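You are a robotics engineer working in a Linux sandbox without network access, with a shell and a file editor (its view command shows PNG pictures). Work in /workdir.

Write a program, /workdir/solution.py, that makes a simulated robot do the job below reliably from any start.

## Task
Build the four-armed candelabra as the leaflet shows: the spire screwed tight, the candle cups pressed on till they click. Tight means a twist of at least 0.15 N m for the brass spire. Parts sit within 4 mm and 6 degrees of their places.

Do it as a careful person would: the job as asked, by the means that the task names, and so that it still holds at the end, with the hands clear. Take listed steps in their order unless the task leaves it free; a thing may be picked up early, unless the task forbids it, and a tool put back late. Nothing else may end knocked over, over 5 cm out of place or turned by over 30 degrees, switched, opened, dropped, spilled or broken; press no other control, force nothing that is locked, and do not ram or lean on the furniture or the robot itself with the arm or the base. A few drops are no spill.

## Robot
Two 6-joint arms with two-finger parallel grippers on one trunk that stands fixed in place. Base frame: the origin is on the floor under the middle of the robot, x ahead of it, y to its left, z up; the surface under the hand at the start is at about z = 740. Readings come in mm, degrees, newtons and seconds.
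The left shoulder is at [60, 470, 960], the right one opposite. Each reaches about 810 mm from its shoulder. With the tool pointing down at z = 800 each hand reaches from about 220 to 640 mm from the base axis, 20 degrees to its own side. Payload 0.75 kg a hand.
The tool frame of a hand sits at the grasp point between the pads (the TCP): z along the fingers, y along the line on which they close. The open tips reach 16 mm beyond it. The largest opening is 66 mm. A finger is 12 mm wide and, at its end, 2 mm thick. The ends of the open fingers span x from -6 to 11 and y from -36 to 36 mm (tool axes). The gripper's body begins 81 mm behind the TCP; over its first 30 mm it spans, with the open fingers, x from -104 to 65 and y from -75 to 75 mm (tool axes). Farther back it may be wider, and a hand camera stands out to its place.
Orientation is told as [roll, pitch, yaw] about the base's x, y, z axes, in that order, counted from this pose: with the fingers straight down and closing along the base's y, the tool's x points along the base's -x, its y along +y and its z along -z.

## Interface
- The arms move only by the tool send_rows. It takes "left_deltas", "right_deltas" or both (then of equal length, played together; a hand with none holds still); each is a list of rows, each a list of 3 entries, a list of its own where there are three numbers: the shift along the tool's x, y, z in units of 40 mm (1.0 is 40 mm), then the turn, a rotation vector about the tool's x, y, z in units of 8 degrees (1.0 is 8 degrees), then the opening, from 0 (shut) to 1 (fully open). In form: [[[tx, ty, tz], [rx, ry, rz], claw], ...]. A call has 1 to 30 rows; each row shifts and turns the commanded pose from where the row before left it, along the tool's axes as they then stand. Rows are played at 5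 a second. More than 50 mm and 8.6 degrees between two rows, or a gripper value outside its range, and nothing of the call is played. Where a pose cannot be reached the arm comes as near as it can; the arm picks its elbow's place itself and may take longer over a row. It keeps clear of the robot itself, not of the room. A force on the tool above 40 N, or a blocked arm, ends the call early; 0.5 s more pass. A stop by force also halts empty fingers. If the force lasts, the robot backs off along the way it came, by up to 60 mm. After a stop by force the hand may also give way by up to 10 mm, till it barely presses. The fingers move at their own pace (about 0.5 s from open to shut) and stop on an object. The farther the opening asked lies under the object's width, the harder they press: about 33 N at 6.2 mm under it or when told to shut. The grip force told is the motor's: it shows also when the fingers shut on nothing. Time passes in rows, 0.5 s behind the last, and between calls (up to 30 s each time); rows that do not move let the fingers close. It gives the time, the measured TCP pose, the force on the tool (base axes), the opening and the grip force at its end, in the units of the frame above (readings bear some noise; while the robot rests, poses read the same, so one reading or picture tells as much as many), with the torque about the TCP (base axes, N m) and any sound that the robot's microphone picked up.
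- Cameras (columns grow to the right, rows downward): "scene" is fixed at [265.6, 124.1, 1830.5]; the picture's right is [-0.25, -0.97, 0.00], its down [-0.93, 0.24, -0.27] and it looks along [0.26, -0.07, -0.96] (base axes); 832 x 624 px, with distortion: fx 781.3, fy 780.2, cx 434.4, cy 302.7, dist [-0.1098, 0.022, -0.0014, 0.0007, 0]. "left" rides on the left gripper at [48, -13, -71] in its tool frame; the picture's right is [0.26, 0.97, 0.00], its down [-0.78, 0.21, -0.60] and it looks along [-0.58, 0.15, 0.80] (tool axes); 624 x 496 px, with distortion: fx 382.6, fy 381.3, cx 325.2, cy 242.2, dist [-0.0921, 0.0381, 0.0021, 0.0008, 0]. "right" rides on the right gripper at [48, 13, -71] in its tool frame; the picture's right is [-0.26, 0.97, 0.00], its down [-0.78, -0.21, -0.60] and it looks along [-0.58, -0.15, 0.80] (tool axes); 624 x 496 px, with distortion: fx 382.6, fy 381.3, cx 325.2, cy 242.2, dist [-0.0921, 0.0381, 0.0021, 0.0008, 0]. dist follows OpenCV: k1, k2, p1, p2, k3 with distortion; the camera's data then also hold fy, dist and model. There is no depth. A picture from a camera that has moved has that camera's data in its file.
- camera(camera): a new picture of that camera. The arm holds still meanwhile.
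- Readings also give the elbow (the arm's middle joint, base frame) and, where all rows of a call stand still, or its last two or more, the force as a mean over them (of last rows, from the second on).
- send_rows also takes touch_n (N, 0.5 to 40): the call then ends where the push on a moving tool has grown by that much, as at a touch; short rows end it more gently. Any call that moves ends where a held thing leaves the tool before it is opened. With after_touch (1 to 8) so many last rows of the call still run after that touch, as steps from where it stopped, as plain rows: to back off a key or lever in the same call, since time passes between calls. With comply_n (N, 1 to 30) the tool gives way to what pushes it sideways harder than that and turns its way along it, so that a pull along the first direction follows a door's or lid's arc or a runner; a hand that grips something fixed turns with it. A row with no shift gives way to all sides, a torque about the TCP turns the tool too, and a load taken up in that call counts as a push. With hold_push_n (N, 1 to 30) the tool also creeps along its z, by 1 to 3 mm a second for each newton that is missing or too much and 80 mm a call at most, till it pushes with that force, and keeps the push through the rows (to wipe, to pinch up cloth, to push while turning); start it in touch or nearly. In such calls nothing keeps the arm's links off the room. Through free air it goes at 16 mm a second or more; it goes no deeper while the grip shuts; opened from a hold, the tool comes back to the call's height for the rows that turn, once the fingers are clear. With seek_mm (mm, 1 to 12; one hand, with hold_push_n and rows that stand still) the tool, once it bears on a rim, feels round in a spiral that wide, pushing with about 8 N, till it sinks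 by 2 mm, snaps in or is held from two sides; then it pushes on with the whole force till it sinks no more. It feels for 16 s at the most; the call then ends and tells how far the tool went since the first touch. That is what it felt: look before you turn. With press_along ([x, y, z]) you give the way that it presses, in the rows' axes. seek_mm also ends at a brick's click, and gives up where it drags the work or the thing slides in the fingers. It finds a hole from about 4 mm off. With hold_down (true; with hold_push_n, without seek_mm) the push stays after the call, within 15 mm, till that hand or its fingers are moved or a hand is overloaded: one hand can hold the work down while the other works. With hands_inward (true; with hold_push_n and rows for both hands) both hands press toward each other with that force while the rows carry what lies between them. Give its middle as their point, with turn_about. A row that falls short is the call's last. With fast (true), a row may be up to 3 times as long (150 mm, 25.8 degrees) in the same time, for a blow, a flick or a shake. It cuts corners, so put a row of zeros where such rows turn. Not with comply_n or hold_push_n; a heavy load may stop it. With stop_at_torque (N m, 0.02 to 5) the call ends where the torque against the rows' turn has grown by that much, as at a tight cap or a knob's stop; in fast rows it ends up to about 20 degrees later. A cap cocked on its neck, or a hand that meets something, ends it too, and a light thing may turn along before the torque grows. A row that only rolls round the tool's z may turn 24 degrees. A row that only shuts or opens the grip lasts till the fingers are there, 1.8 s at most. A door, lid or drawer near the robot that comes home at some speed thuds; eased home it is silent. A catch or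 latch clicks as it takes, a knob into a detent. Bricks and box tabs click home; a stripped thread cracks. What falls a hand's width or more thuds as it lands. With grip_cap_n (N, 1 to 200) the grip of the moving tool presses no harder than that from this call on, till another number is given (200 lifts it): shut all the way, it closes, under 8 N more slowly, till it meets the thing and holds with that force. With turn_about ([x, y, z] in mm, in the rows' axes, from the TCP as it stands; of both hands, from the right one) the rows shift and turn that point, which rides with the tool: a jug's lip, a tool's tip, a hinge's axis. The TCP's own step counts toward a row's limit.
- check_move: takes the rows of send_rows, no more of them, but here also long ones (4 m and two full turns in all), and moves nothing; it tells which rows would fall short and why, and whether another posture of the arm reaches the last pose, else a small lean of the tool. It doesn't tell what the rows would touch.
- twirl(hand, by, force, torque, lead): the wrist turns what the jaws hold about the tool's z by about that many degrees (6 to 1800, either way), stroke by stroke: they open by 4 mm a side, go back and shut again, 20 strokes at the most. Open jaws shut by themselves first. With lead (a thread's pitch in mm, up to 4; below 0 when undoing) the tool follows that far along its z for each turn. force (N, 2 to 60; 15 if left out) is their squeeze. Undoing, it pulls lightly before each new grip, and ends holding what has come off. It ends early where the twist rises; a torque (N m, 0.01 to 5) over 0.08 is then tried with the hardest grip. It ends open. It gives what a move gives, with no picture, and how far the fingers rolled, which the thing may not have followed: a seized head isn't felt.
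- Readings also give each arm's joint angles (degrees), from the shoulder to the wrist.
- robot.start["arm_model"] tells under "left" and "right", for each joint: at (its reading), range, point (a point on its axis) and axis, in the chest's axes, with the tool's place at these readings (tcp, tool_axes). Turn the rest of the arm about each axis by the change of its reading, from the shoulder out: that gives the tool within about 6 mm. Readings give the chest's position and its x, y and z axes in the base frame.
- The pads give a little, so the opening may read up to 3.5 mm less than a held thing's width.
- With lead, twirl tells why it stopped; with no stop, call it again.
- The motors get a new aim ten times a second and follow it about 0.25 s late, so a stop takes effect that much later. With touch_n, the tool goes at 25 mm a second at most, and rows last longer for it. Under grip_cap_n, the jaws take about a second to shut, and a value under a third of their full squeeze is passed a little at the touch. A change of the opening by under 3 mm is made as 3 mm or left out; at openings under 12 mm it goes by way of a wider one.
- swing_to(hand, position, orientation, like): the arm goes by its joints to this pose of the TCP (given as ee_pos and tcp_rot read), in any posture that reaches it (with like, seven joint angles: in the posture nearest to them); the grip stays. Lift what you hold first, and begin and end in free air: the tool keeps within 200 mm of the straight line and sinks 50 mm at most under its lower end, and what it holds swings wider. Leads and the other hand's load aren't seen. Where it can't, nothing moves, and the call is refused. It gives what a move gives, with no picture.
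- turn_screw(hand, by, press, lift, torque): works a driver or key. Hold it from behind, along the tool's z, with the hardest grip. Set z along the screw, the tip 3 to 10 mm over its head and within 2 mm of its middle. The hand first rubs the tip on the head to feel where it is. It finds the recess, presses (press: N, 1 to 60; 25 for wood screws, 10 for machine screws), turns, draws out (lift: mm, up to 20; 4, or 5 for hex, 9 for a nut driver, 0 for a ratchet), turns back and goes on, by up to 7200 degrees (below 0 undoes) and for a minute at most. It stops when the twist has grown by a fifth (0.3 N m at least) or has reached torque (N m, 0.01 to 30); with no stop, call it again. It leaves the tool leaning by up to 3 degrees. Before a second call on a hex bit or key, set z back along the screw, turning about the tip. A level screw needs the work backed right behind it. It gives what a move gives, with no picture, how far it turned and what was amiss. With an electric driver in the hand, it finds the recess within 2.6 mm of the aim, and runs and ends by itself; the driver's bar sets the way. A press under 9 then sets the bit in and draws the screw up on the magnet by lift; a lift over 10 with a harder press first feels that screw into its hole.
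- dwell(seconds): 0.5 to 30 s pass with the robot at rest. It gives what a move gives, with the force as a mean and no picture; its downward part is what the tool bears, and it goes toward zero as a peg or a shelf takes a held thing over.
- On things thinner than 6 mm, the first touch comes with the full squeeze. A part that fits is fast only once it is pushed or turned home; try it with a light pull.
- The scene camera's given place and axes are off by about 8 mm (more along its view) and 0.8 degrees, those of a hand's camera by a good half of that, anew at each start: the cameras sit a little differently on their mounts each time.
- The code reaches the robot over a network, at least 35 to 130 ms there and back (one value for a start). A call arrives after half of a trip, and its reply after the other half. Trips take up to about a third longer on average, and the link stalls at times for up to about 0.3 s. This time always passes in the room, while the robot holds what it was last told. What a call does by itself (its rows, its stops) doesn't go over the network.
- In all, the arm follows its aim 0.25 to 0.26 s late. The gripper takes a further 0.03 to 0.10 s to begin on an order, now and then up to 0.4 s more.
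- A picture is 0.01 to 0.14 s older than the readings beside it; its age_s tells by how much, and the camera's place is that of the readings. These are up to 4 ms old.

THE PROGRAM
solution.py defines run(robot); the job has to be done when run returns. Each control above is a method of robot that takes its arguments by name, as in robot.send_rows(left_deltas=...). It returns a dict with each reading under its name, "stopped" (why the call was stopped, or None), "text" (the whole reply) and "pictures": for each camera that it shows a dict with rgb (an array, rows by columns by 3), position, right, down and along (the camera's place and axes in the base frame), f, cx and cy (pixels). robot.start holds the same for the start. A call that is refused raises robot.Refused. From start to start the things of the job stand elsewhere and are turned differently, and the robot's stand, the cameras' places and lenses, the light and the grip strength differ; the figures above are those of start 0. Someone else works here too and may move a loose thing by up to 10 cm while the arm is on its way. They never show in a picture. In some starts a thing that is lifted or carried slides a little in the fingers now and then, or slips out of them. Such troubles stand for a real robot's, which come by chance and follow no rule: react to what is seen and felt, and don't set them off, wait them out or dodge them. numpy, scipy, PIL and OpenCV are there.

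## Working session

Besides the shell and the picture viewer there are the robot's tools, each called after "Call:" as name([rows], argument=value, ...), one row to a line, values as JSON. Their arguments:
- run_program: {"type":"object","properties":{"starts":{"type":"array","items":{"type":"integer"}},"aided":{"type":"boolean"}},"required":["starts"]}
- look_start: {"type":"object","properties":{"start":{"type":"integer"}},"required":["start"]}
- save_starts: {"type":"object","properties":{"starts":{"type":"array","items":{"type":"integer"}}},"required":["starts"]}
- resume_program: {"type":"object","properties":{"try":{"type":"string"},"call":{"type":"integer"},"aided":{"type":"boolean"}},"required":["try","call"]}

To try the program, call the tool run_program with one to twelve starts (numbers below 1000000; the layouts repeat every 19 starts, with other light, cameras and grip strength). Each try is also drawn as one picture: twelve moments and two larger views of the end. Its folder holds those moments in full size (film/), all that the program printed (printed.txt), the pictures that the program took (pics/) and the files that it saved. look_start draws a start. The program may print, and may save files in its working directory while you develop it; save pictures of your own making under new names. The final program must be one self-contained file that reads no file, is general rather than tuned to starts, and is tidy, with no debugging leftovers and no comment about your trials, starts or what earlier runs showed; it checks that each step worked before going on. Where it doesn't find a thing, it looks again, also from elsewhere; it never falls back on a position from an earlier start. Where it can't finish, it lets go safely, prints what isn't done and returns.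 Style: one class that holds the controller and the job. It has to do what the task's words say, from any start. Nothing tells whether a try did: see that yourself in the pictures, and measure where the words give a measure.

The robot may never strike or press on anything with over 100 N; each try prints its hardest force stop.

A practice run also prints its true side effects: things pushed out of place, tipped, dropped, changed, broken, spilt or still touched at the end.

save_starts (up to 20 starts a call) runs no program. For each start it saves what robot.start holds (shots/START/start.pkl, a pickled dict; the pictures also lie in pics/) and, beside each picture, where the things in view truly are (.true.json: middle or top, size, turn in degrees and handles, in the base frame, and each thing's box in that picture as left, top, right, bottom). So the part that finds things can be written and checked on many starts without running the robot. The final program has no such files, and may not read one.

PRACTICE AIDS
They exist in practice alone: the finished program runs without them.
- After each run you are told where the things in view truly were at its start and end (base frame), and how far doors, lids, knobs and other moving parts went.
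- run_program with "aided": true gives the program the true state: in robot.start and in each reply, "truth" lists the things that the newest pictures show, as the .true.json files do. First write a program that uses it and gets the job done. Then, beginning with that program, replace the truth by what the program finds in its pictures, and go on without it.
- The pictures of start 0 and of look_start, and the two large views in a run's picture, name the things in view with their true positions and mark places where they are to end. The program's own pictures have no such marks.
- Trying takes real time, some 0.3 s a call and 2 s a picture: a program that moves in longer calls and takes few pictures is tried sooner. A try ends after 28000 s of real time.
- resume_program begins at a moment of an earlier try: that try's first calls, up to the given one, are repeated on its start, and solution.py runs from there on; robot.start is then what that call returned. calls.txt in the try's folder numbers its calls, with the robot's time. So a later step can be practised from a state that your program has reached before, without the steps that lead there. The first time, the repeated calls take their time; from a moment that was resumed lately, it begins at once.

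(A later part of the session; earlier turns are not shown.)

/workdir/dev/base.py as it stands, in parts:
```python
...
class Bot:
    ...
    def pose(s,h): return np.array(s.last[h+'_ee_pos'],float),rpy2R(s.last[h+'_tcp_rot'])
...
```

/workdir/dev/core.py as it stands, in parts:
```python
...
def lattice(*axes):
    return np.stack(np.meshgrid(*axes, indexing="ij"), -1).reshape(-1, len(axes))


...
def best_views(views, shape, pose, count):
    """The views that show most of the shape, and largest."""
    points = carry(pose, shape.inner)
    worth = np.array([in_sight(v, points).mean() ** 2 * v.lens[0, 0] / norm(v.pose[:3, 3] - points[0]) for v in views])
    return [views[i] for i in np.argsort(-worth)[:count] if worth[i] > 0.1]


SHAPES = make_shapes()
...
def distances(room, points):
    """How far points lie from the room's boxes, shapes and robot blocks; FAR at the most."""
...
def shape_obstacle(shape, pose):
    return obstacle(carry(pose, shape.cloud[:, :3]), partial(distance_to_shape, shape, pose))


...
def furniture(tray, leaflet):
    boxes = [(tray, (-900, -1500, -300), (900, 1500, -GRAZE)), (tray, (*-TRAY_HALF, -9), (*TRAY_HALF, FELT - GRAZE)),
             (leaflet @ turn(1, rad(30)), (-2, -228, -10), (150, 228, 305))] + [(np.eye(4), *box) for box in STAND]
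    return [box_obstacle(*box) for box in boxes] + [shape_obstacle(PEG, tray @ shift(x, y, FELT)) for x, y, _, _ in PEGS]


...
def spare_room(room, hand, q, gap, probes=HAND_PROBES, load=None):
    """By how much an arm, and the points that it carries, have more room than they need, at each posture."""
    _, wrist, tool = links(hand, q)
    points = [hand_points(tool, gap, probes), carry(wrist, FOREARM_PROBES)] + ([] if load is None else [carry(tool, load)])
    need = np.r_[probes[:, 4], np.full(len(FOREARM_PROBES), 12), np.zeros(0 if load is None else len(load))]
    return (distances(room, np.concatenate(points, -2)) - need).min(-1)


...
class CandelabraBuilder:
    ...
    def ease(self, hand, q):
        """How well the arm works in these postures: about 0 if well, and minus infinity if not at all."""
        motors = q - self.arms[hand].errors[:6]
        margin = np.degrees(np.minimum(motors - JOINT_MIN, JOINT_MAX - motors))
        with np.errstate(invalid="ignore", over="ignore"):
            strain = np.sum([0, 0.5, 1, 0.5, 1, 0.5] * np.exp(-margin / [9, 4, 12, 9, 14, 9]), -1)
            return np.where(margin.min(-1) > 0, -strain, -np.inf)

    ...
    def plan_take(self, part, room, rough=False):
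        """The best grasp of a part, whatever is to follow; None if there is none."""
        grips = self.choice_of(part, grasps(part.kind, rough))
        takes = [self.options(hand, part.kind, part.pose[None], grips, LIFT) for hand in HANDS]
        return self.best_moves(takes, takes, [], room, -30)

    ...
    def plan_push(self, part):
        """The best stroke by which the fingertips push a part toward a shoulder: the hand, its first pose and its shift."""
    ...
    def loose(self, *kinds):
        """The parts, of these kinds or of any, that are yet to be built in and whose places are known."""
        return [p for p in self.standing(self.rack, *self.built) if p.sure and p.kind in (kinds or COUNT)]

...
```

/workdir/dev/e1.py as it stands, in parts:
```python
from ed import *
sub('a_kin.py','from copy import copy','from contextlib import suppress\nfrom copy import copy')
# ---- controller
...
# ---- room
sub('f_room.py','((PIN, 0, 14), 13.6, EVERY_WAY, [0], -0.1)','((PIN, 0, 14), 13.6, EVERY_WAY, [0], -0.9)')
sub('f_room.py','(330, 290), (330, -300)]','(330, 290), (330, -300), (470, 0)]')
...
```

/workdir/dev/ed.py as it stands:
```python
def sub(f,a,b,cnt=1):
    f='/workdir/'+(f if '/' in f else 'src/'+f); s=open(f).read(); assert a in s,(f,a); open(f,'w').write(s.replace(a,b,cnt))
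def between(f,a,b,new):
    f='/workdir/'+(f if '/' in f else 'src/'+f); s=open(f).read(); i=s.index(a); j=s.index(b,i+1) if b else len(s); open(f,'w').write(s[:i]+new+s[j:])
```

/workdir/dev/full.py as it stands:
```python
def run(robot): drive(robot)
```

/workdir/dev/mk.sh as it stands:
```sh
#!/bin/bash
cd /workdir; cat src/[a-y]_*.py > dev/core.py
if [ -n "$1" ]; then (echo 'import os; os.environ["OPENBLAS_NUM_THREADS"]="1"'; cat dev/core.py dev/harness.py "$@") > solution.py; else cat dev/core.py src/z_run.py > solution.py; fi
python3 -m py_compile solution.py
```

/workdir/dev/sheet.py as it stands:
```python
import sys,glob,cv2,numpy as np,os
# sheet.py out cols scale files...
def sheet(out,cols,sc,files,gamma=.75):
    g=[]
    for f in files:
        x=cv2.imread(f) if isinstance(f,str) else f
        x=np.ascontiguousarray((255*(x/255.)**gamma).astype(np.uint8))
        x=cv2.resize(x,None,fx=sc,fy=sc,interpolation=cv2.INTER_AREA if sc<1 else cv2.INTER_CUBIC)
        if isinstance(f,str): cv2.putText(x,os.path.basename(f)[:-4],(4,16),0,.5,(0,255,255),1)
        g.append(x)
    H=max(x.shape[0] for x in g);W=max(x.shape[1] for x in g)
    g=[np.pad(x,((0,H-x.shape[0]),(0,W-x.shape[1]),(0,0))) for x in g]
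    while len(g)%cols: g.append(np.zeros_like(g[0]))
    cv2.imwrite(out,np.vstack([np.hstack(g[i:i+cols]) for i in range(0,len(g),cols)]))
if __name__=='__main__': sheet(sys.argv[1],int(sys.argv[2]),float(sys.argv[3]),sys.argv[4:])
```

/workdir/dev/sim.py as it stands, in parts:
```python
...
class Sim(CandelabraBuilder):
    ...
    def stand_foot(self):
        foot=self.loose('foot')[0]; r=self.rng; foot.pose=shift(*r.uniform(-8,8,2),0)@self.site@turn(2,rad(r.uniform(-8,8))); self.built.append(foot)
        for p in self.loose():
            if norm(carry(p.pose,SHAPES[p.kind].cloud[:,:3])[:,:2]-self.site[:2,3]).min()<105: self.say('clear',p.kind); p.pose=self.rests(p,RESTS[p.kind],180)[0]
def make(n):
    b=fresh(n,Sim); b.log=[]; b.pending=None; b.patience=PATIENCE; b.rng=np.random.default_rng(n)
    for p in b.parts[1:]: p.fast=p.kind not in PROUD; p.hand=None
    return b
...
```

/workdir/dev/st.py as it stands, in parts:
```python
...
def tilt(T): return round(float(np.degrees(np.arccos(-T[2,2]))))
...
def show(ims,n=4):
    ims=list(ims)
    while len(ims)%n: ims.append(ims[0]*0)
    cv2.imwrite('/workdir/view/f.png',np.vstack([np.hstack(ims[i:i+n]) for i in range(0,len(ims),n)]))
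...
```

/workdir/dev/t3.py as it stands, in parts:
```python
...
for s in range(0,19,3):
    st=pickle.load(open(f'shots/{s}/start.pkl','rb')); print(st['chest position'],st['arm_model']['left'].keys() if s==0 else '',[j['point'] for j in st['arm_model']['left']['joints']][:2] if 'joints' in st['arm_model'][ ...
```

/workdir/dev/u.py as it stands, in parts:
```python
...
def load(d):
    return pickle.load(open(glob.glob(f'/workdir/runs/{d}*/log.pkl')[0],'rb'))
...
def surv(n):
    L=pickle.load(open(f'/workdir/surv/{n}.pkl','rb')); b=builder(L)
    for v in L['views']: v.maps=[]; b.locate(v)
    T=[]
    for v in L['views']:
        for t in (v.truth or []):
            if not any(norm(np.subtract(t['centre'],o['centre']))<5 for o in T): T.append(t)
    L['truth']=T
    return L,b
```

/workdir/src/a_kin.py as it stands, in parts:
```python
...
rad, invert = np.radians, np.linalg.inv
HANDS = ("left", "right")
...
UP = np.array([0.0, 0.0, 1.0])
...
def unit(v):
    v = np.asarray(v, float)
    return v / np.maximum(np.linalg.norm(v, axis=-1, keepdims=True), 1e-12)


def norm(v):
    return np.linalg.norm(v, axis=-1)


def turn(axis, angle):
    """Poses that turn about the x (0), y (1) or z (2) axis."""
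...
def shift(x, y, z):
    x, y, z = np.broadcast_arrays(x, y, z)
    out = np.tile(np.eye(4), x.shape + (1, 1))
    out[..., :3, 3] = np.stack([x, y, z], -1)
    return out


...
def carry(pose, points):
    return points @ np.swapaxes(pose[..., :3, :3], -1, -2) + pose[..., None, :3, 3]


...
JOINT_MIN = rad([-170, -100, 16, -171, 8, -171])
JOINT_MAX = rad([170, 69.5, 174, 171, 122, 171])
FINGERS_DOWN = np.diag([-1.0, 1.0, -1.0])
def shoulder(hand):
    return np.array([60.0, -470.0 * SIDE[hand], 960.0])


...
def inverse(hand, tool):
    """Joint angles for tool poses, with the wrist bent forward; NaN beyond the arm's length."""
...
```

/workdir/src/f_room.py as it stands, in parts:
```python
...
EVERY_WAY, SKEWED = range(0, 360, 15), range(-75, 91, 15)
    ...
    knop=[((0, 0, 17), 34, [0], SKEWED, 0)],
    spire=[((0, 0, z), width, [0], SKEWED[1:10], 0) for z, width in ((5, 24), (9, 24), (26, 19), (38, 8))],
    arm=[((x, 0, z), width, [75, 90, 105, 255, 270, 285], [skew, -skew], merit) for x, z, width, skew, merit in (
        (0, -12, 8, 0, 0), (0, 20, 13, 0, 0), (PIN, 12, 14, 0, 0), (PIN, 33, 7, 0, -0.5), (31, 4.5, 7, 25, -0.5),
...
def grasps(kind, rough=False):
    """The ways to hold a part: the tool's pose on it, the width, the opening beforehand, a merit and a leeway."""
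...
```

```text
2 66s stem:l0.9 | hub:l0.5 | knop:l0.6 | spire:l-5.0 >(335,309) spire:l-2.9 >(290,140) spire:l-0.5 | arm:l-0.3P | arm:l-0.5P | arm:l-2.6P >(510,324U) arm:l-0.2P | arm:l-5.8P >(309,308) arm:l-2.6P >(511,274U) arm:l0.2 | pan:r0.7 | pan:r0.8 | pan:r0.9 | pan:r0.9 | cup:r-0.0 | cup:r0.4 | cup:l-2.8 >(322,267) cup:l0.7 | cup:r0.6 |
4 39s stem:l0.9 | hub:l0.5 | knop:l0.6 | spire:l-4.6 >(321,255) spire:l-2.7 >(275,140) spire:l-0.5 | arm:r-0.5P | arm:l-0.2P | arm:l-0.2P | arm:l-0.8P | pan:r0.5 | pan:r0.8 | pan:r0.9 | pan:r0.9 | cup:l-0.1 | cup:r-1.4 | cup:l-3.6 >(326,264) cup:l0.7 | cup:r-2.0 >(326,-284) cup:r0.7 |
6 41s stem:l0.8 | hub:l0.6 | knop:r0.5 | SHOVE spire l [-90. -52.  -1.] 50 spire:l-2.9 >(290,140) spire:l-0.3 | arm:l-0.3P | arm:l-0.5P | arm:l-0.6P | arm:l-7.5P >(317,314) arm:l-2.5P >(522,270U) arm:l0.2 | pan:r0.7 | pan:r0.8 | pan:r0.9 | pan:r0.9 | cup:r0.5 | cup:r0.8 | cup:r0.4 | cup:l-4.8 >(470,19) cup:r0.5 |
8 35s stem:l0.4 | hub:l0.1 | knop:l-0.3 | spire:r-5.5 >(342,-328) spire:r-2.9 >(290,-180) spire:r-0.6 | arm:l-0.3P | arm:l-0.3P | arm:l-0.8P | arm:l-1.4P | pan:r0.6 | pan:r0.8 | pan:r0.9 | pan:r0.9 | cup:r0.3 | cup:r0.5 | cup:r-0.1 | cup:r0.3 |
10 50s clear arm stem:l0.2 | hub:l0.4 | knop:l0.5 | spire:r-3.0 >(335,-300) spire:r-0.7 | arm:r-1.4P | arm:l-0.2P | arm:l-2.9P >(519,221U) arm:l-0.2P | arm:l-3.0 >(344,317) TROUBLE the arm may have tipped STOCK arm:l-0.1P >(519,221U) arm:l1.1P | pan:r0.7 | pan:r0.8 | pan:r0.8 | pan:r0.9 | cup:r-1.3 >(330,-282) cup:r0.7 | cup:r0.9 | cup:r0.6 | cup:l-1.4(rough) >(335,261) cup:l0.8 |
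12 40s stem:l0.7 | hub:l0.6 | knop:l-0.6 | spire:l-4.1 >(290,140) spire:l-0.5 | arm:l-0.4P | arm:l-0.2P | arm:l-2.6P >(518,271U) arm:l-0.2P | arm:l-6.2 >(361,252) arm:l-2.7P >(518,271U) arm:l0.2 | pan:r0.7 | pan:r0.8 | pan:r0.9 | pan:r0.9 | cup:l0.5 | cup:r0.6 | cup:r0.4 | cup:r-1.1 |
Not done: 1 x spire not built in; 4 x arm not built in; 4 x pan not built in; 4 x cup not built in
5 5s stem:l0.8 | hub:l0.5 | knop:l0.6 | TROUBLE no spire can be taken STOCK TROUBLE no spire can be taken STOCK TROUBLE no spire can be taken STOCK TROUBLE no spire can be taken
Not done: 1 x spire not built in; 4 x arm not built in; 4 x pan not built in; 4 x cup not built in
11 7s clear arm stem:l-1.0 >(352,309) stem:l0.7 | hub:l0.4 | knop:r0.5 | cup:r0.2 >(350,-200) cup:r-2.8(rough) >(505,-118) TROUBLE no spire can be taken STOCK TROUBLE no spire can be taken STOCK TROUBLE no spire can be taken
13 55s stem:l0.1 | hub:l0.5 | knop:l0.6 | spire:r-4.6 >(342,-328) spire:r-3.0 >(290,-180) spire:r-0.7 | arm:l-0.3P | arm:l-0.3P | arm:l-0.6P | arm:l-2.4P >(527,269U) arm:l0.3 | pan:r0.6 | pan:r0.8 | pan:r0.9 | pan:r0.9 | cup:l0.5 | cup:r0.7 | cup:r0.4 | cup:l-3.5 >(288,233) TROUBLE the cup may have tipped STOCK cup:l-0.4 >(348,293) cup:l-0.1 |
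3 39s clear arm stem:l0.7 | hub:l-0.3 | knop:l0.6 | spire:l-3.2 >(290,140) spire:l-0.5 | arm:r-1.1P | arm:l-0.2P | arm:l-3.5P >(507,306U) arm:l-0.2P | arm:l-2.2P >(508,256U) arm:l0.3 | pan:r0.7 | pan:r0.8 | pan:r0.9 | pan:r0.9 | cup:r-0.0 | cup:r-0.1 | cup:r-1.8 >(326,-284) cup:r0.7 | SHOVE cup r [   4. -164.   -0.] 40 cup:r-0.4 |
1 45s stem:l0.7 | hub:l0.5 | knop:r0.6 | spire:r-4.9 >(321,-275) spire:r-2.9 >(290,-180) spire:r-0.6 | arm:l-0.3P | arm:l-0.7P | arm:l-2.8P >(527,282U) arm:l-0.2P | arm:l-2.6P >(526,232U) arm:l0.3 | pan:r0.6 | pan:r0.9 | pan:r0.8 | pan:r0.9 | cup:l-2.4 >(326,264) cup:l0.7 | cup:r0.4 | cup:r0.5 | cup:r0.7 |
7 47s stem:l0.7 | hub:l0.2 | knop:l0.3 | spire:r-4.2 >(290,-180) spire:r-0.6 | arm:l-3.1P >(520,272U) arm:l-0.3P | arm:l-0.7P | arm:l-1.0P | arm:l-5.5P >(309,308) arm:l-2.5P >(520,272U) arm:l0.3 | pan:r0.6 | pan:r0.8 | pan:r0.8 | pan:r0.9 | cup:r0.0 | cup:r0.6 | cup:r0.7 | cup:l-3.2 >(326,264) cup:l0.6 |
9 24s stem:l0.9 | hub:l0.6 | knop:l0.4 | spire:l-3.2 >(335,300) spire:l-0.6 | arm:l-0.3P | arm:l-0.4P | arm:l-0.1 | arm:l-2.7P >(514,269U) arm:l0.2 | pan:r0.6 | pan:r0.8 | pan:r0.9 | pan:r0.9 | cup:r0.5 | cup:r0.5 | cup:r0.4 | cup:r0.7 |
15 58s stem:l0.7 | hub:l0.6 | knop:l-0.0 | spire:r-4.8 >(477,-28) spire:l-2.9 >(275,140) spire:l-0.5 | arm:l-0.3P | arm:l-3.2P >(521,224U) arm:l-0.2P | arm:l-3.2P >(521,274U) arm:l-0.2P | arm:l-5.2 >(317,314) arm:l-2.5P >(521,274U) arm:l0.2 | pan:r0.5 | pan:r0.8 | pan:r0.9 | pan:r0.9 | cup:l-1.3 | cup:r0.5 | cup:r-1.0 | cup:r0.5 |
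17 38s stem:r0.3 | hub:l0.4 | knop:l0.1 | spire:l-4.7 >(335,309) spire:l-2.7 >(275,140) spire:l-0.5 | arm:l-0.3P | arm:l-0.7P | arm:l-3.1P >(523,250U) arm:l-0.2P | arm:l-3.2P >(524,300U) arm:l-0.2P | pan:r0.7 | pan:r0.8 | pan:r0.8 | pan:r0.9 | cup:r0.4 | cup:r0.6 | cup:r0.8 | cup:r0.1 |
```

```bash
cd /workdir/dev; cat sim_a.txt | tail -4 | cut -c1-420; cat > t32.py <<'EOF'
from sim import *
for n,kind in ((5,'spire'),(11,'spire'),(6,'spire'),(13,'cup')):
    b=make(n+19); part=max(b.loose(kind),key=lambda p:p.pose[0,3]*(abs(p.pose[1,3])<100))
    body=carry(part.pose,SHAPES[kind].cloud[::3,:3]); middle=body.mean(0)
    print(n,kind,middle,part.pose[:3,2],'dist',distances(b.furniture,body).min(),[round(distances([f],body).min(),1) for f in b.furniture[:3]],'leaflet yaw',np.degrees(np.arctan2(b.leaflet[1,0],b.leaflet[0,0])).round(1),np.degrees(np.arctan2(b.tray[1,0],b.tray[0,0])).round(1))
    for hd in range(75,290,15):
        way=(b.tray@turn(2,rad(hd)))[:3,0]
        print('  ',hd,[round(distances(b.furniture,body+np.linspace(0,L,8)[:,None,None]*way).min(),1) for L in (40,80,140)],[round(norm(middle-shoulder(h))-norm(middle+80*way-shoulder(h))) for h in HANDS])
    t=time.time(); r=b.plan_push(part); print(r and (r[0],r[1][:3,3],tilt(r[1]),r[2]),time.time()-t)
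EOF
python3 t32.py | sed 's/np.float64//g'
```

```text
The candelabra is built.
10 50s clear arm stem:l0.2 | hub:l0.4 | knop:l0.5 | spire:r-3.0 >(335,-300) spire:r-0.7 | arm:r-1.4P | arm:l-0.2P | arm:l-2.9P >(519,221U) arm:l-0.2P | arm:l-3.0 >(344,317) TROUBLE the arm may have tipped STOCK arm:l-0.1P >(519,221U) arm:l1.1P | pan:r0.7 | pan:r0.8 | pan:r0.8 | pan:r0.9 | cup:r-1.3 >(330,-282) cup:r0.7 | cup:r0.9 | cup:r0.6 | cup:l-1.4(rough) >(335,261) cup:l0.8 |
The candelabra is built.
12 40s stem:l0.7 | hub:l0.6 | knop:l-0.6 | spire:l-4.1 >(290,140) spire:l-0.5 | arm:l-0.4P | arm:l-0.2P | arm:l-2.6P >(518,271U) arm:l-0.2P | arm:l-6.2 >(361,252) arm:l-2.7P >(518,271U) arm:l0.2 | pan:r0.7 | pan:r0.8 | pan:r0.9 | pan:r0.9 | cup:l0.5 | cup:r0.6 | cup:r0.4 | cup:r-1.1 |
5 spire [683.8  80.6 753.4] [-0.7 -0.7  0.1] dist 3.2186660084284995 [(3.2), (3.9), (14.7)] leaflet yaw -2.0 -0.9
   75 [(3.2), (-1.8), (-5.9)] [17, -66]
   90 [(3.2), (3.2), (3.2)] [36, -54]
   105 [(0.2), (-3.9), (-8.3)] [53, -39]
   120 [(-3.9), (-8.6), (-8.8)] [66, -20]
   135 [(-5.8), (-8.8), (-8.8)] [74, 0]
   150 [(-8.2), (-8.8), (-8.8)] [77, 20]
   165 [(-8.5), (-8.8), (-8.8)] [73, 39]
   180 [(-8.6), (-8.8), (-8.8)] [64, 55]
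   195 [(-8.5), (-8.8), (-8.8)] [51, 68]
   210 [(-8.2), (-8.8), (-8.8)] [34, 75]
   225 [(-5.8), (-8.8), (-8.8)] [14, 77]
   240 [(-3.9), (-8.6), (-8.8)] [-6, 73]
   255 [(0.2), (-3.9), (-8.3)] [-25, 64]
   270 [(3.2), (3.2), (3.2)] [-43, 50]
   285 [(3.2), (-4.5), (-18.9)] [-57, 33]
None 0.14007854461669922
11 spire [673.8 -65.3 755.5] [-0.5  0.8  0. ] dist 2.902988837309522 [(3.1), (2.9), (21.2)] leaflet yaw 1.1 -0.1
   75 [(2.9), (2.1), (-2.7)] [31, -60]
   90 [(2.9), (2.9), (2.9)] [49, -45]
   105 [(-0.9), (-4.5), (-8.7)] [63, -28]
   120 [(-4.4), (-8.9), (-8.9)] [73, -9]
   135 [(-7.6), (-8.9), (-8.9)] [77, 11]
   150 [(-8.6), (-8.9), (-8.9)] [76, 31]
   165 [(-8.8), (-8.9), (-8.9)] [69, 48]
   180 [(-8.9), (-8.9), (-8.9)] [57, 63]
   195 [(-8.8), (-8.9), (-8.9)] [41, 72]
   210 [(-8.6), (-8.9), (-8.9)] [22, 76]
   225 [(-7.6), (-8.9), (-8.9)] [2, 75]
   240 [(-4.4), (-8.9), (-8.9)] [-18, 68]
   255 [(-0.9), (-4.5), (-8.7)] [-37, 56]
   270 [(2.9), (2.9), (2.9)] [-53, 39]
   285 [(2.9), (2.9), (-7.8)] [-66, 21]
None 0.15046906471252441
6 spire [627.9  27.2 764.7] [ 0.  1. -0.] dist 1.9269965057478657 [(13.9), (1.9), (30.0)] leaflet yaw 2.0 -0.3
   75 [(1.5), (1.5), (1.5)] [26, -66]
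   90 [(0.0), (0.0), (0.0)] [44, -54]
   105 [(0.0), (0.0), (0.0)] [60, -38]
   120 [(1.9), (1.9), (1.9)] [70, -19]
   135 [(1.9), (1.9), (1.9)] [76, 1]
   150 [(1.9), (1.9), (1.9)] [76, 21]
   165 [(1.9), (1.9), (1.9)] [70, 40]
   180 [(1.9), (1.9), (1.9)] [59, 56]
   195 [(1.9), (1.9), (1.9)] [44, 68]
   210 [(1.9), (1.9), (1.9)] [25, 75]
   225 [(1.9), (1.9), (1.9)] [5, 77]
   240 [(1.9), (1.9), (1.9)] [-15, 73]
   255 [(1.9), (1.9), (1.9)] [-33, 63]
   270 [(1.9), (1.9), (1.9)] [-50, 49]
   285 [(1.9), (1.9), (1.9)] [-63, 31]
None 3.2613301277160645
13 cup [664.3  20.4 760.9] [ 0.9 -0.4 -0.2] dist 2.4796613590352763 [(2.5), (2.6), (29.8)] leaflet yaw -3.6 -1.9
   75 [(2.5), (2.5), (2.0)] [22, -66]
   90 [(2.5), (2.5), (2.5)] [41, -53]
   105 [(-1.6), (-4.9), (-9.5)] [57, -37]
   120 [(-4.9), (-9.5), (-9.5)] [69, -19]
   135 [(-6.8), (-9.5), (-9.5)] [76, 1]
   150 [(-9.5), (-9.5), (-9.5)] [77, 21]
   165 [(-9.5), (-9.5), (-9.5)] [72, 40]
   180 [(-9.5), (-9.5), (-9.5)] [62, 56]
   195 [(-9.5), (-9.5), (-9.5)] [47, 68]
   210 [(-9.5), (-9.5), (-9.5)] [29, 76]
   225 [(-6.8), (-9.5), (-9.5)] [10, 77]
   240 [(-4.9), (-9.5), (-9.5)] [-11, 72]
   255 [(-1.6), (-4.9), (-9.5)] [-30, 63]
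   270 [(2.5), (2.5), (2.5)] [-47, 48]
   285 [(2.5), (2.5), (-4.8)] [-61, 31]
None 0.17537474632263184
```

```bash
cd /workdir/dev; cat > t32.py <<'EOF'
from sim import *
for n,kind in ((5,'spire'),(11,'spire'),(13,'cup')):
    self=b=make(n+19); part=max(b.loose(kind),key=lambda p:p.pose[0,3]*(abs(p.pose[1,3])<100))
    b.stand_foot(); b.parts=[p for p in b.parts if p.kind not in('knop','stem','hub')]
    body, strokes = carry(part.pose, SHAPES[part.kind].cloud[::3, :3]), []
    middle, room, full_room = body.mean(0), self.room(part), self.room()
    behind, below, bearing, tilt_, roll = lattice([7, 14, 24], [-3, 1, 5], *map(rad, (range(-90, 91, 10), range(0, 80, 5), range(0, 360, 30)))).T
    turns = turn(2, bearing) @ turn(1, np.pi - tilt_) @ turn(2, roll) @ shift(0, 0, -14)
    for hand,heading in (('left',90),('right',270)):
        way=(self.tray @ turn(2, rad(heading)))[:3, 0]
        tips = middle - np.outer(np.max((middle - body) @ way) + behind, way) - np.outer(below, UP)
        tools=shift(*tips.T)@turns; e=self.ease(hand,inverse(hand,tools)); ok=np.flatnonzero(e>-np.inf)
        print(n,hand,len(ok),np.max((middle - body) @ way).round())
        if not len(ok): continue
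        q=inverse(hand,tools[ok]); s=spare_room(full_room,hand,q,4); s2=spare_room(b.furniture,hand,q,4); s3=spare_room([shape_obstacle(SHAPES[kind],part.pose)],hand,q,4)
        back=self.ease(hand,inverse(hand,tools[ok]@shift(0,0,-48)))
        for i in np.argsort(-s)[:5]: j=ok[i]; print('   ',s[i].round(1),s2[i].round(1),s3[i].round(1),e[j].round(1),back[i].round(1),behind[j],below[j],np.degrees([bearing[j],tilt_[j],roll[j]]),np.degrees(q[i]))
EOF
python3 t32.py | sed 's/np.float64//g'
```

```text
5 left 0 29.0
5 right 0 21.0
11 left 0 21.0
11 right 0 34.0
13 left 0 20.0
13 right 0 17.0
```

```bash
cd /workdir/dev; python3 - <<'EOF'
import pickle,glob
for f in sorted(glob.glob('/workdir/shots/*/start.pkl'))[:2]:
    s=pickle.load(open(f,'rb')); print(f,[j['range'] for j in s['arm_model']['left']['joints']] if 'joints' in s['arm_model']['left'] else s['arm_model']['left'])
from u import *
for n in (24,30,32):
    L=pickle.load(open(f'/workdir/surv/{n}.pkl','rb')); print(n,[np.degrees(a.errors[:6]) for a in L['arms'].values()])
    T=[]
    for v in L['views']:
        for t in (v.truth or []):
            if not any(norm(np.subtract(t['centre'],o['centre']))<5 for o in T): T.append(t)
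    print([(t['name'][:12],np.round(t['centre']).tolist()) for t in T if t['centre'][0]>630])
E=np.array([[np.degrees(a.errors[:6]) for a in pickle.load(open(f'/workdir/surv/{n}.pkl','rb'))['arms'].values()] for n in range(19,38)]).reshape(-1,6); print(E.mean(0),E.std(0))
EOF
cat > t33.py <<'EOF'
from sim import *
ims=[]
for n in (24,30):
    L,b=surv(n); parts,tray,leaflet=pickle.load(open(f'/workdir/surv/{n}_det.pkl','rb')); sp=[p for p in parts if p[0]=='spire'][0]
    for v in best_views(L['views'],SHAPES['spire'],sp[1],3): ims.append(ov(v,[(SHAPES['spire'],sp[1])],sp[1][:3,3],90))
show(ims,3)
EOF
python3 t33.py
```

```text
/workdir/shots/0/start.pkl {'at': [51.34, 13.89, 0.0, 77.71, 0.01, 89.76, 51.14], 'range': [[-175.0, 175.0], [-104.0, 70.0], [0.0, 0.0], [2.0, 178.0], [-175.0, 175.0], [-105.0, 126.0], [-175.0, 175.0]], 'point': [[60.0, 470.0, -48.0], [60.0, 470.0, 0.0], [60.0, 470.0, 0.0], [141.1, 368.6, 276.9], [266.0, 212.5, 271.4], [328.4, 134.5, 268.6], [326.9, 136.4, 163.9]], 'axis': [[0.0, 0.0, -1.0], [0.7809, 0.6247, 0.0], [0.0, 0.0, 0.0], [0.7809, 0.6247, 0.0], [-0.6245, 0.7805, 0.0279], [0.7808, 0.6247, -0.0003], [0.015, -0.0183, 0.9997]], 'slides': [False, False, False, False, False, False, False], 'tcp': [325.5, 138.1, 68.9], 'tool_axes': [[-0.9999, 0.0025, 0.0142], [0.0028, 0.9998, 0.0183], [-0.0142, 0.0183, -0.9997]]}
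/workdir/shots/1/start.pkl {'at': [60.16, 13.85, 0.0, 70.14, 0.02, 97.4, 59.85], 'range': [[-175.0, 175.0], [-104.0, 70.0], [0.0, 0.0], [2.0, 178.0], [-175.0, 175.0], [-105.0, 126.0], [-175.0, 175.0]], 'point': [[60.0, 470.0, -48.1], [60.0, 470.0, 0.0], [60.0, 470.0, 0.0], [124.5, 357.6, 277.0], [223.5, 185.1, 298.0], [273.0, 98.8, 308.5], [271.7, 101.0, 203.8]], 'axis': [[0.0, 0.0, -1.0], [0.8674, 0.4976, 0.0], [0.0, 0.0, 0.0], [0.8674, 0.4976, 0.0], [-0.4949, 0.8626, -0.1048], [0.8674, 0.4976, -0.0004], [0.0123, -0.0207, 0.9997]], 'slides': [False, False, False, False, False, False, False], 'tcp': [270.6, 102.9, 108.8], 'tool_axes': [[-0.9999, 0.0044, 0.0116], [0.0047, 0.9998, 0.0206], [-0.0116, 0.0207, -0.9997]]}
24 [array([ 0.1,  0.2, -0.3,  2.3, -3.3, -1. ]), array([-0.9, -0.1,  0.1, -0.5,  0.1,  1.4])]
[('brass spire', [668.0, 85.0, 753.0]), ('candle cup', [687.0, -190.0, 753.0]), ('candle cup', [662.0, -298.0, 759.0])]
30 [array([ 0. , -0.4, -0. ,  0.3, -0.2,  1.4]), array([-1.1, -0.6,  0.3,  2.9,  0. , -1. ])]
[('baluster ste', [744.0, 316.0, 758.0]), ('brass spire', [667.0, -56.0, 752.0]), ('candle cup', [643.0, -72.0, 764.0]), ('candle cup', [690.0, -92.0, 752.0])]
32 [array([-0.7, -0.1, -0.4,  2.5, -0.2, -0.9]), array([-1. , -0.3, -0.1,  2.4,  0.1, -4.3])]
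[('candle cup', [657.0, 25.0, 759.0])]
[-0.1 -0.  -0.   0.2  0.2 -0.2] [1.  0.3 0.3 2.4 1.2 2.1]
```

View /workdir/view/f.png

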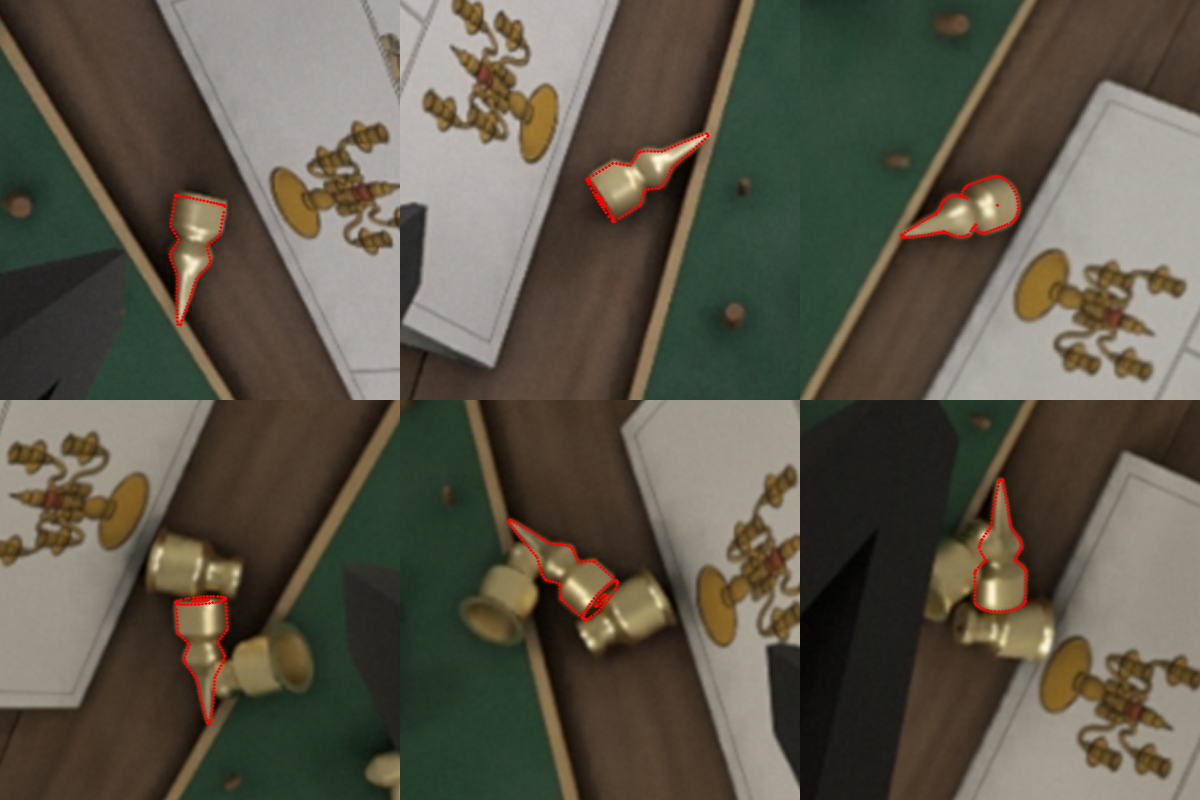

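```bash
cd /workdir/dev; python3 - <<'EOF'
from ed import *
sub('a_kin.py','170, 69.5, 174','170, 69.9, 174')
sub('f_room.py','''    spire=[((0, 0, z), width, [0], SKEWED[1:10], 0) for z, width in ((5, 24), (9, 24), (26, 19), (38, 8))],''',
'''    spire=[((0, 0, z), width, [0], SKEWED[1:10], 0) for z, width in ((5, 24), (9, 24), (26, 19), (38, 8))]
    + [((0, 0, 29), 58, [0], [80, 85, 90, 95, 100], -0.5)],''')
EOF
bash mk.sh dev/full.py; cat > t32.py <<'EOF'
from sim import *
G=[g for g in grasps('spire',True) if g[1]>50]; print(len(G),len(grasps('spire',True)))
for g in G[::12]: print(g[0][:3,3],g[0][:3,2].round(2)*10,g[0][:3,1]*10,np.round(g[1:],1))
for n,kind in ((5,'spire'),(11,'spire')):
    self=b=make(n+19); part=b.loose(kind)[0]
    b.stand_foot(); b.parts=[p for p in b.parts if p.kind not in('knop','stem','hub','cup')]
    P=part.pose; hand='left' if n==5 else 'right'; u=unit((P[:3,3]-shoulder(hand))*[1,1,0])
    for d in (-14,-8,-4,0,4):
        part.pose=shift(*u*d)@P; m=b.plan_take(part,b.room(part),True)
        print(n,d,m and (m.hand,round(m.score,1),round(m.width),tilt(m.start@m.grasp),np.degrees(inverse(m.hand,m.start@m.grasp)),(invert(m.grasp)@shift(0,0,58))[:3,3]),b.plan_push(part) is not None)
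EOF
python3 t32.py | sed 's/np.float64//g'
```

```text
485 1954
[-0.  -8.1 29.4] [ 0.   9.8 -1.7] [0.  1.7 9.8] [57.  66.   0.1  2. ]
[ 5.6 -6.6 29.1] [-3.4  9.3 -1.6] [0.  1.7 9.8] [57.  66.   0.1  2. ]
[ 7.4 -4.3 28.7] [-6.4  7.5 -1.3] [0.  1.7 9.8] [57.2 66.   0.1  2. ]
[ 8.4 -1.6 28.1] [-8.7  4.9 -0.9] [0.  1.7 9.8] [57.5 66.  -0.1  2. ]
[ 8.4  1.3 27.6] [-9.8  1.7 -0.3] [0.  1.7 9.8] [57.7 66.  -0.4  2. ]
[ 7.4  4.1 27.1] [-9.8 -1.7  0.3] [0.  1.7 9.8] [57.9 66.  -0.8  2. ]
[ 5.4  6.3 26.7] [-8.7 -4.9  0.9] [0.  1.7 9.8] [58.1 66.  -1.   2. ]
[11.6  8.3 23.3] [-6.4 -7.5  1.3] [-0.  -1.7 -9.8] [51.7 63.7 -2.2  2. ]
[-0.  -8.  29.3] [ 0.  10.  -0.9] [  0.   -0.9 -10. ] [56.6 66.   0.1  2. ]
[-0.1 -8.6 29.3] [-3.4  9.4 -0.8] [  0.   -0.9 -10. ] [56.8 66.   0.2  2. ]
[ 2.8 -8.1 29.1] [-6.4  7.6 -0.7] [  0.   -0.9 -10. ] [57.  66.   0.1  2. ]
[ 5.4 -6.6 29. ] [-8.7  5.  -0.4] [  0.   -0.9 -10. ] [57.1 66.  -0.   2. ]
[ 7.4 -4.4 28.7] [-9.8  1.7 -0.2] [  0.   -0.9 -10. ] [57.3 66.  -0.3  2. ]
[ 8.4 -1.6 28.4] [-9.8 -1.7  0.2] [ -0.   -0.9 -10. ] [57.6 66.  -0.8  2. ]
[ 8.4  1.3 28.1] [-8.7 -5.   0.4] [ -0.   -0.9 -10. ] [57.7 66.  -1.3  2. ]
[ 7.4  4.1 27.8] [-6.4 -7.6  0.7] [ -0.   -0.9 -10. ] [57.9 66.  -1.7  2. ]
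[ 5.6  6.4 27.6] [-3.4 -9.4  0.8] [ -0.   -0.9 -10. ] [57.9 66.  -1.7  2. ]
[-1.6 -8.4 28.6] [-1.7  9.8 -0. ] [  0.  -0. -10.] [57.1 66.  -1.   2. ]
[ 1.4 -8.4 28.6] [-5.   8.7 -0. ] [  0.   0. -10.] [57.1 66.  -0.9  2. ]
[ 4.2 -7.4 28.6] [-7.7  6.4 -0. ] [  0.   0. -10.] [57.1 66.  -0.9  2. ]
[ 6.5 -5.6 28.6] [-9.4  3.4 -0. ] [  0.   0. -10.] [57.1 66.  -0.9  2. ]
[ 8.  -3.  28.6] [-10.   0.  -0.] [  0.   0. -10.] [57.1 66.  -0.9  2. ]
[ 8.5 -0.1 28.6] [-9.4 -3.4  0. ] [ -0.   0. -10.] [57.1 66.  -0.9  2. ]
[ 8.1  2.8 28.6] [-7.7 -6.4  0. ] [ -0.   0. -10.] [57.1 66.  -0.9  2. ]
[ 6.6  5.4 28.6] [-5.  -8.7  0. ] [ -0.   0. -10.] [57.1 66.  -0.9  2. ]
[-0.  -7.9 27.5] [ 0.  10.   0.9] [  0.    0.9 -10. ] [57.9 66.  -1.7  2. ]
[  1.3 -12.2  27.4] [-3.4  9.4  0.8] [  0.    0.9 -10. ] [57.8 66.  -2.   2. ]
[  5.4 -11.   27.4] [-6.4  7.6  0.7] [  0.    0.9 -10. ] [58. 66. -2.  2.]
[ 8.9 -8.5 27.6] [-8.7  5.   0.4] [  0.    0.9 -10. ] [57.9 66.  -1.6  2. ]
[11.3 -5.  28. ] [-9.8  1.7  0.2] [  0.    0.9 -10. ] [57.9 66.  -1.2  2. ]
[12.3 -0.8 28.4] [-9.8 -1.7 -0.2] [ -0.    0.9 -10. ] [57.7 66.  -0.6  2. ]
[11.9  3.4 28.8] [-8.7 -5.  -0.4] [ -0.    0.9 -10. ] [57.5 66.  -0.2  2. ]
[10.   7.3 29.1] [-6.4 -7.6 -0.7] [ -0.    0.9 -10. ] [57.4 66.  -0.   2. ]
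[ 6.9 10.3 29.4] [-3.4 -9.4 -0.8] [ -0.    0.9 -10. ] [57.3 66.  -0.   2. ]
[  1.3 -11.7  24.7] [-3.4  9.3  1.6] [ 0.   1.7 -9.8] [55.9 66.  -2.   2. ]
[ 4.2 -7.1 26.6] [-7.7  6.3  1.1] [ 0.   1.7 -9.8] [58.1 66.  -1.3  2. ]
[ 7.4 -4.1 27.1] [-9.8  1.7  0.3] [ 0.   1.7 -9.8] [57.9 66.  -0.9  2. ]
[ 8.4 -1.3 27.6] [-9.8 -1.7 -0.3] [-0.   1.7 -9.8] [57.7 66.  -0.5  2. ]
[ 8.4  1.6 28.1] [-8.7 -4.9 -0.9] [-0.   1.7 -9.8] [57.4 66.  -0.2  2. ]
[ 7.4  4.3 28.6] [-6.4 -7.5 -1.3] [-0.   1.7 -9.8] [57.2 66.   0.1  2. ]
[ 5.6  6.6 29.1] [-3.4 -9.3 -1.6] [-0.   1.7 -9.8] [57.  66.   0.1  2. ]
5 -14 ('left', (-2.4), 57, 50, array([ 29. ,  64.9,  52.7,  44.6,  18.8, -50. ]), array([  3. , -29.1,  14.5])) False
5 -8 ('left', (-2.5), 57, 50, array([ 29. ,  66.5,  49.4,  41.3,  20.1, -46.4]), array([  3. , -29.1,  14.5])) False
5 -4 ('left', (-2.8), 57, 50, array([ 29. ,  67.6,  47. ,  39.1,  21. , -44.1]), array([  3. , -29.1,  14.5])) False
5 0 ('left', (-3.0), 58, 50, array([ 29.9,  69. ,  44.4,  30. ,  20.1, -30.4]), array([  5.2, -29.4,  10.7])) False
5 4 ('left', (-3.2), 58, 49, array([31.7, 69.5, 43.2, 10.8, 18.3, -8.8]), array([  6.2, -29.6,   8.1])) False
11 -14 ('right', (-3.0), 57, 40, array([34.2, 68.5, 39.4,  0.3, 32.3,  2.1]), array([ 3. , 29.1, 14.5])) False
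11 -8 ('right', (-4.5), 55, 50, array([ 32.3,  65.6,  51. ,  24.5,  14.8, -23.5]), array([ 2.6, 30.5, 17. ])) False
11 -4 ('right', (-4.4), 55, 50, array([ 32.3,  66.7,  48.7,  22.7,  15.9, -21.7]), array([ 2.6, 30.5, 17. ])) False
11 0 ('right', (-4.5), 55, 50, array([ 32.3,  67.9,  46.3,  21.1,  17.1, -20. ]), array([ 2.6, 30.5, 17. ])) False
11 4 ('right', (-4.7), 54, 50, array([ 32.5,  69. ,  44. ,  17.8,  17.8, -13.3]), array([ 4.3, 31. , 16.7])) False
```

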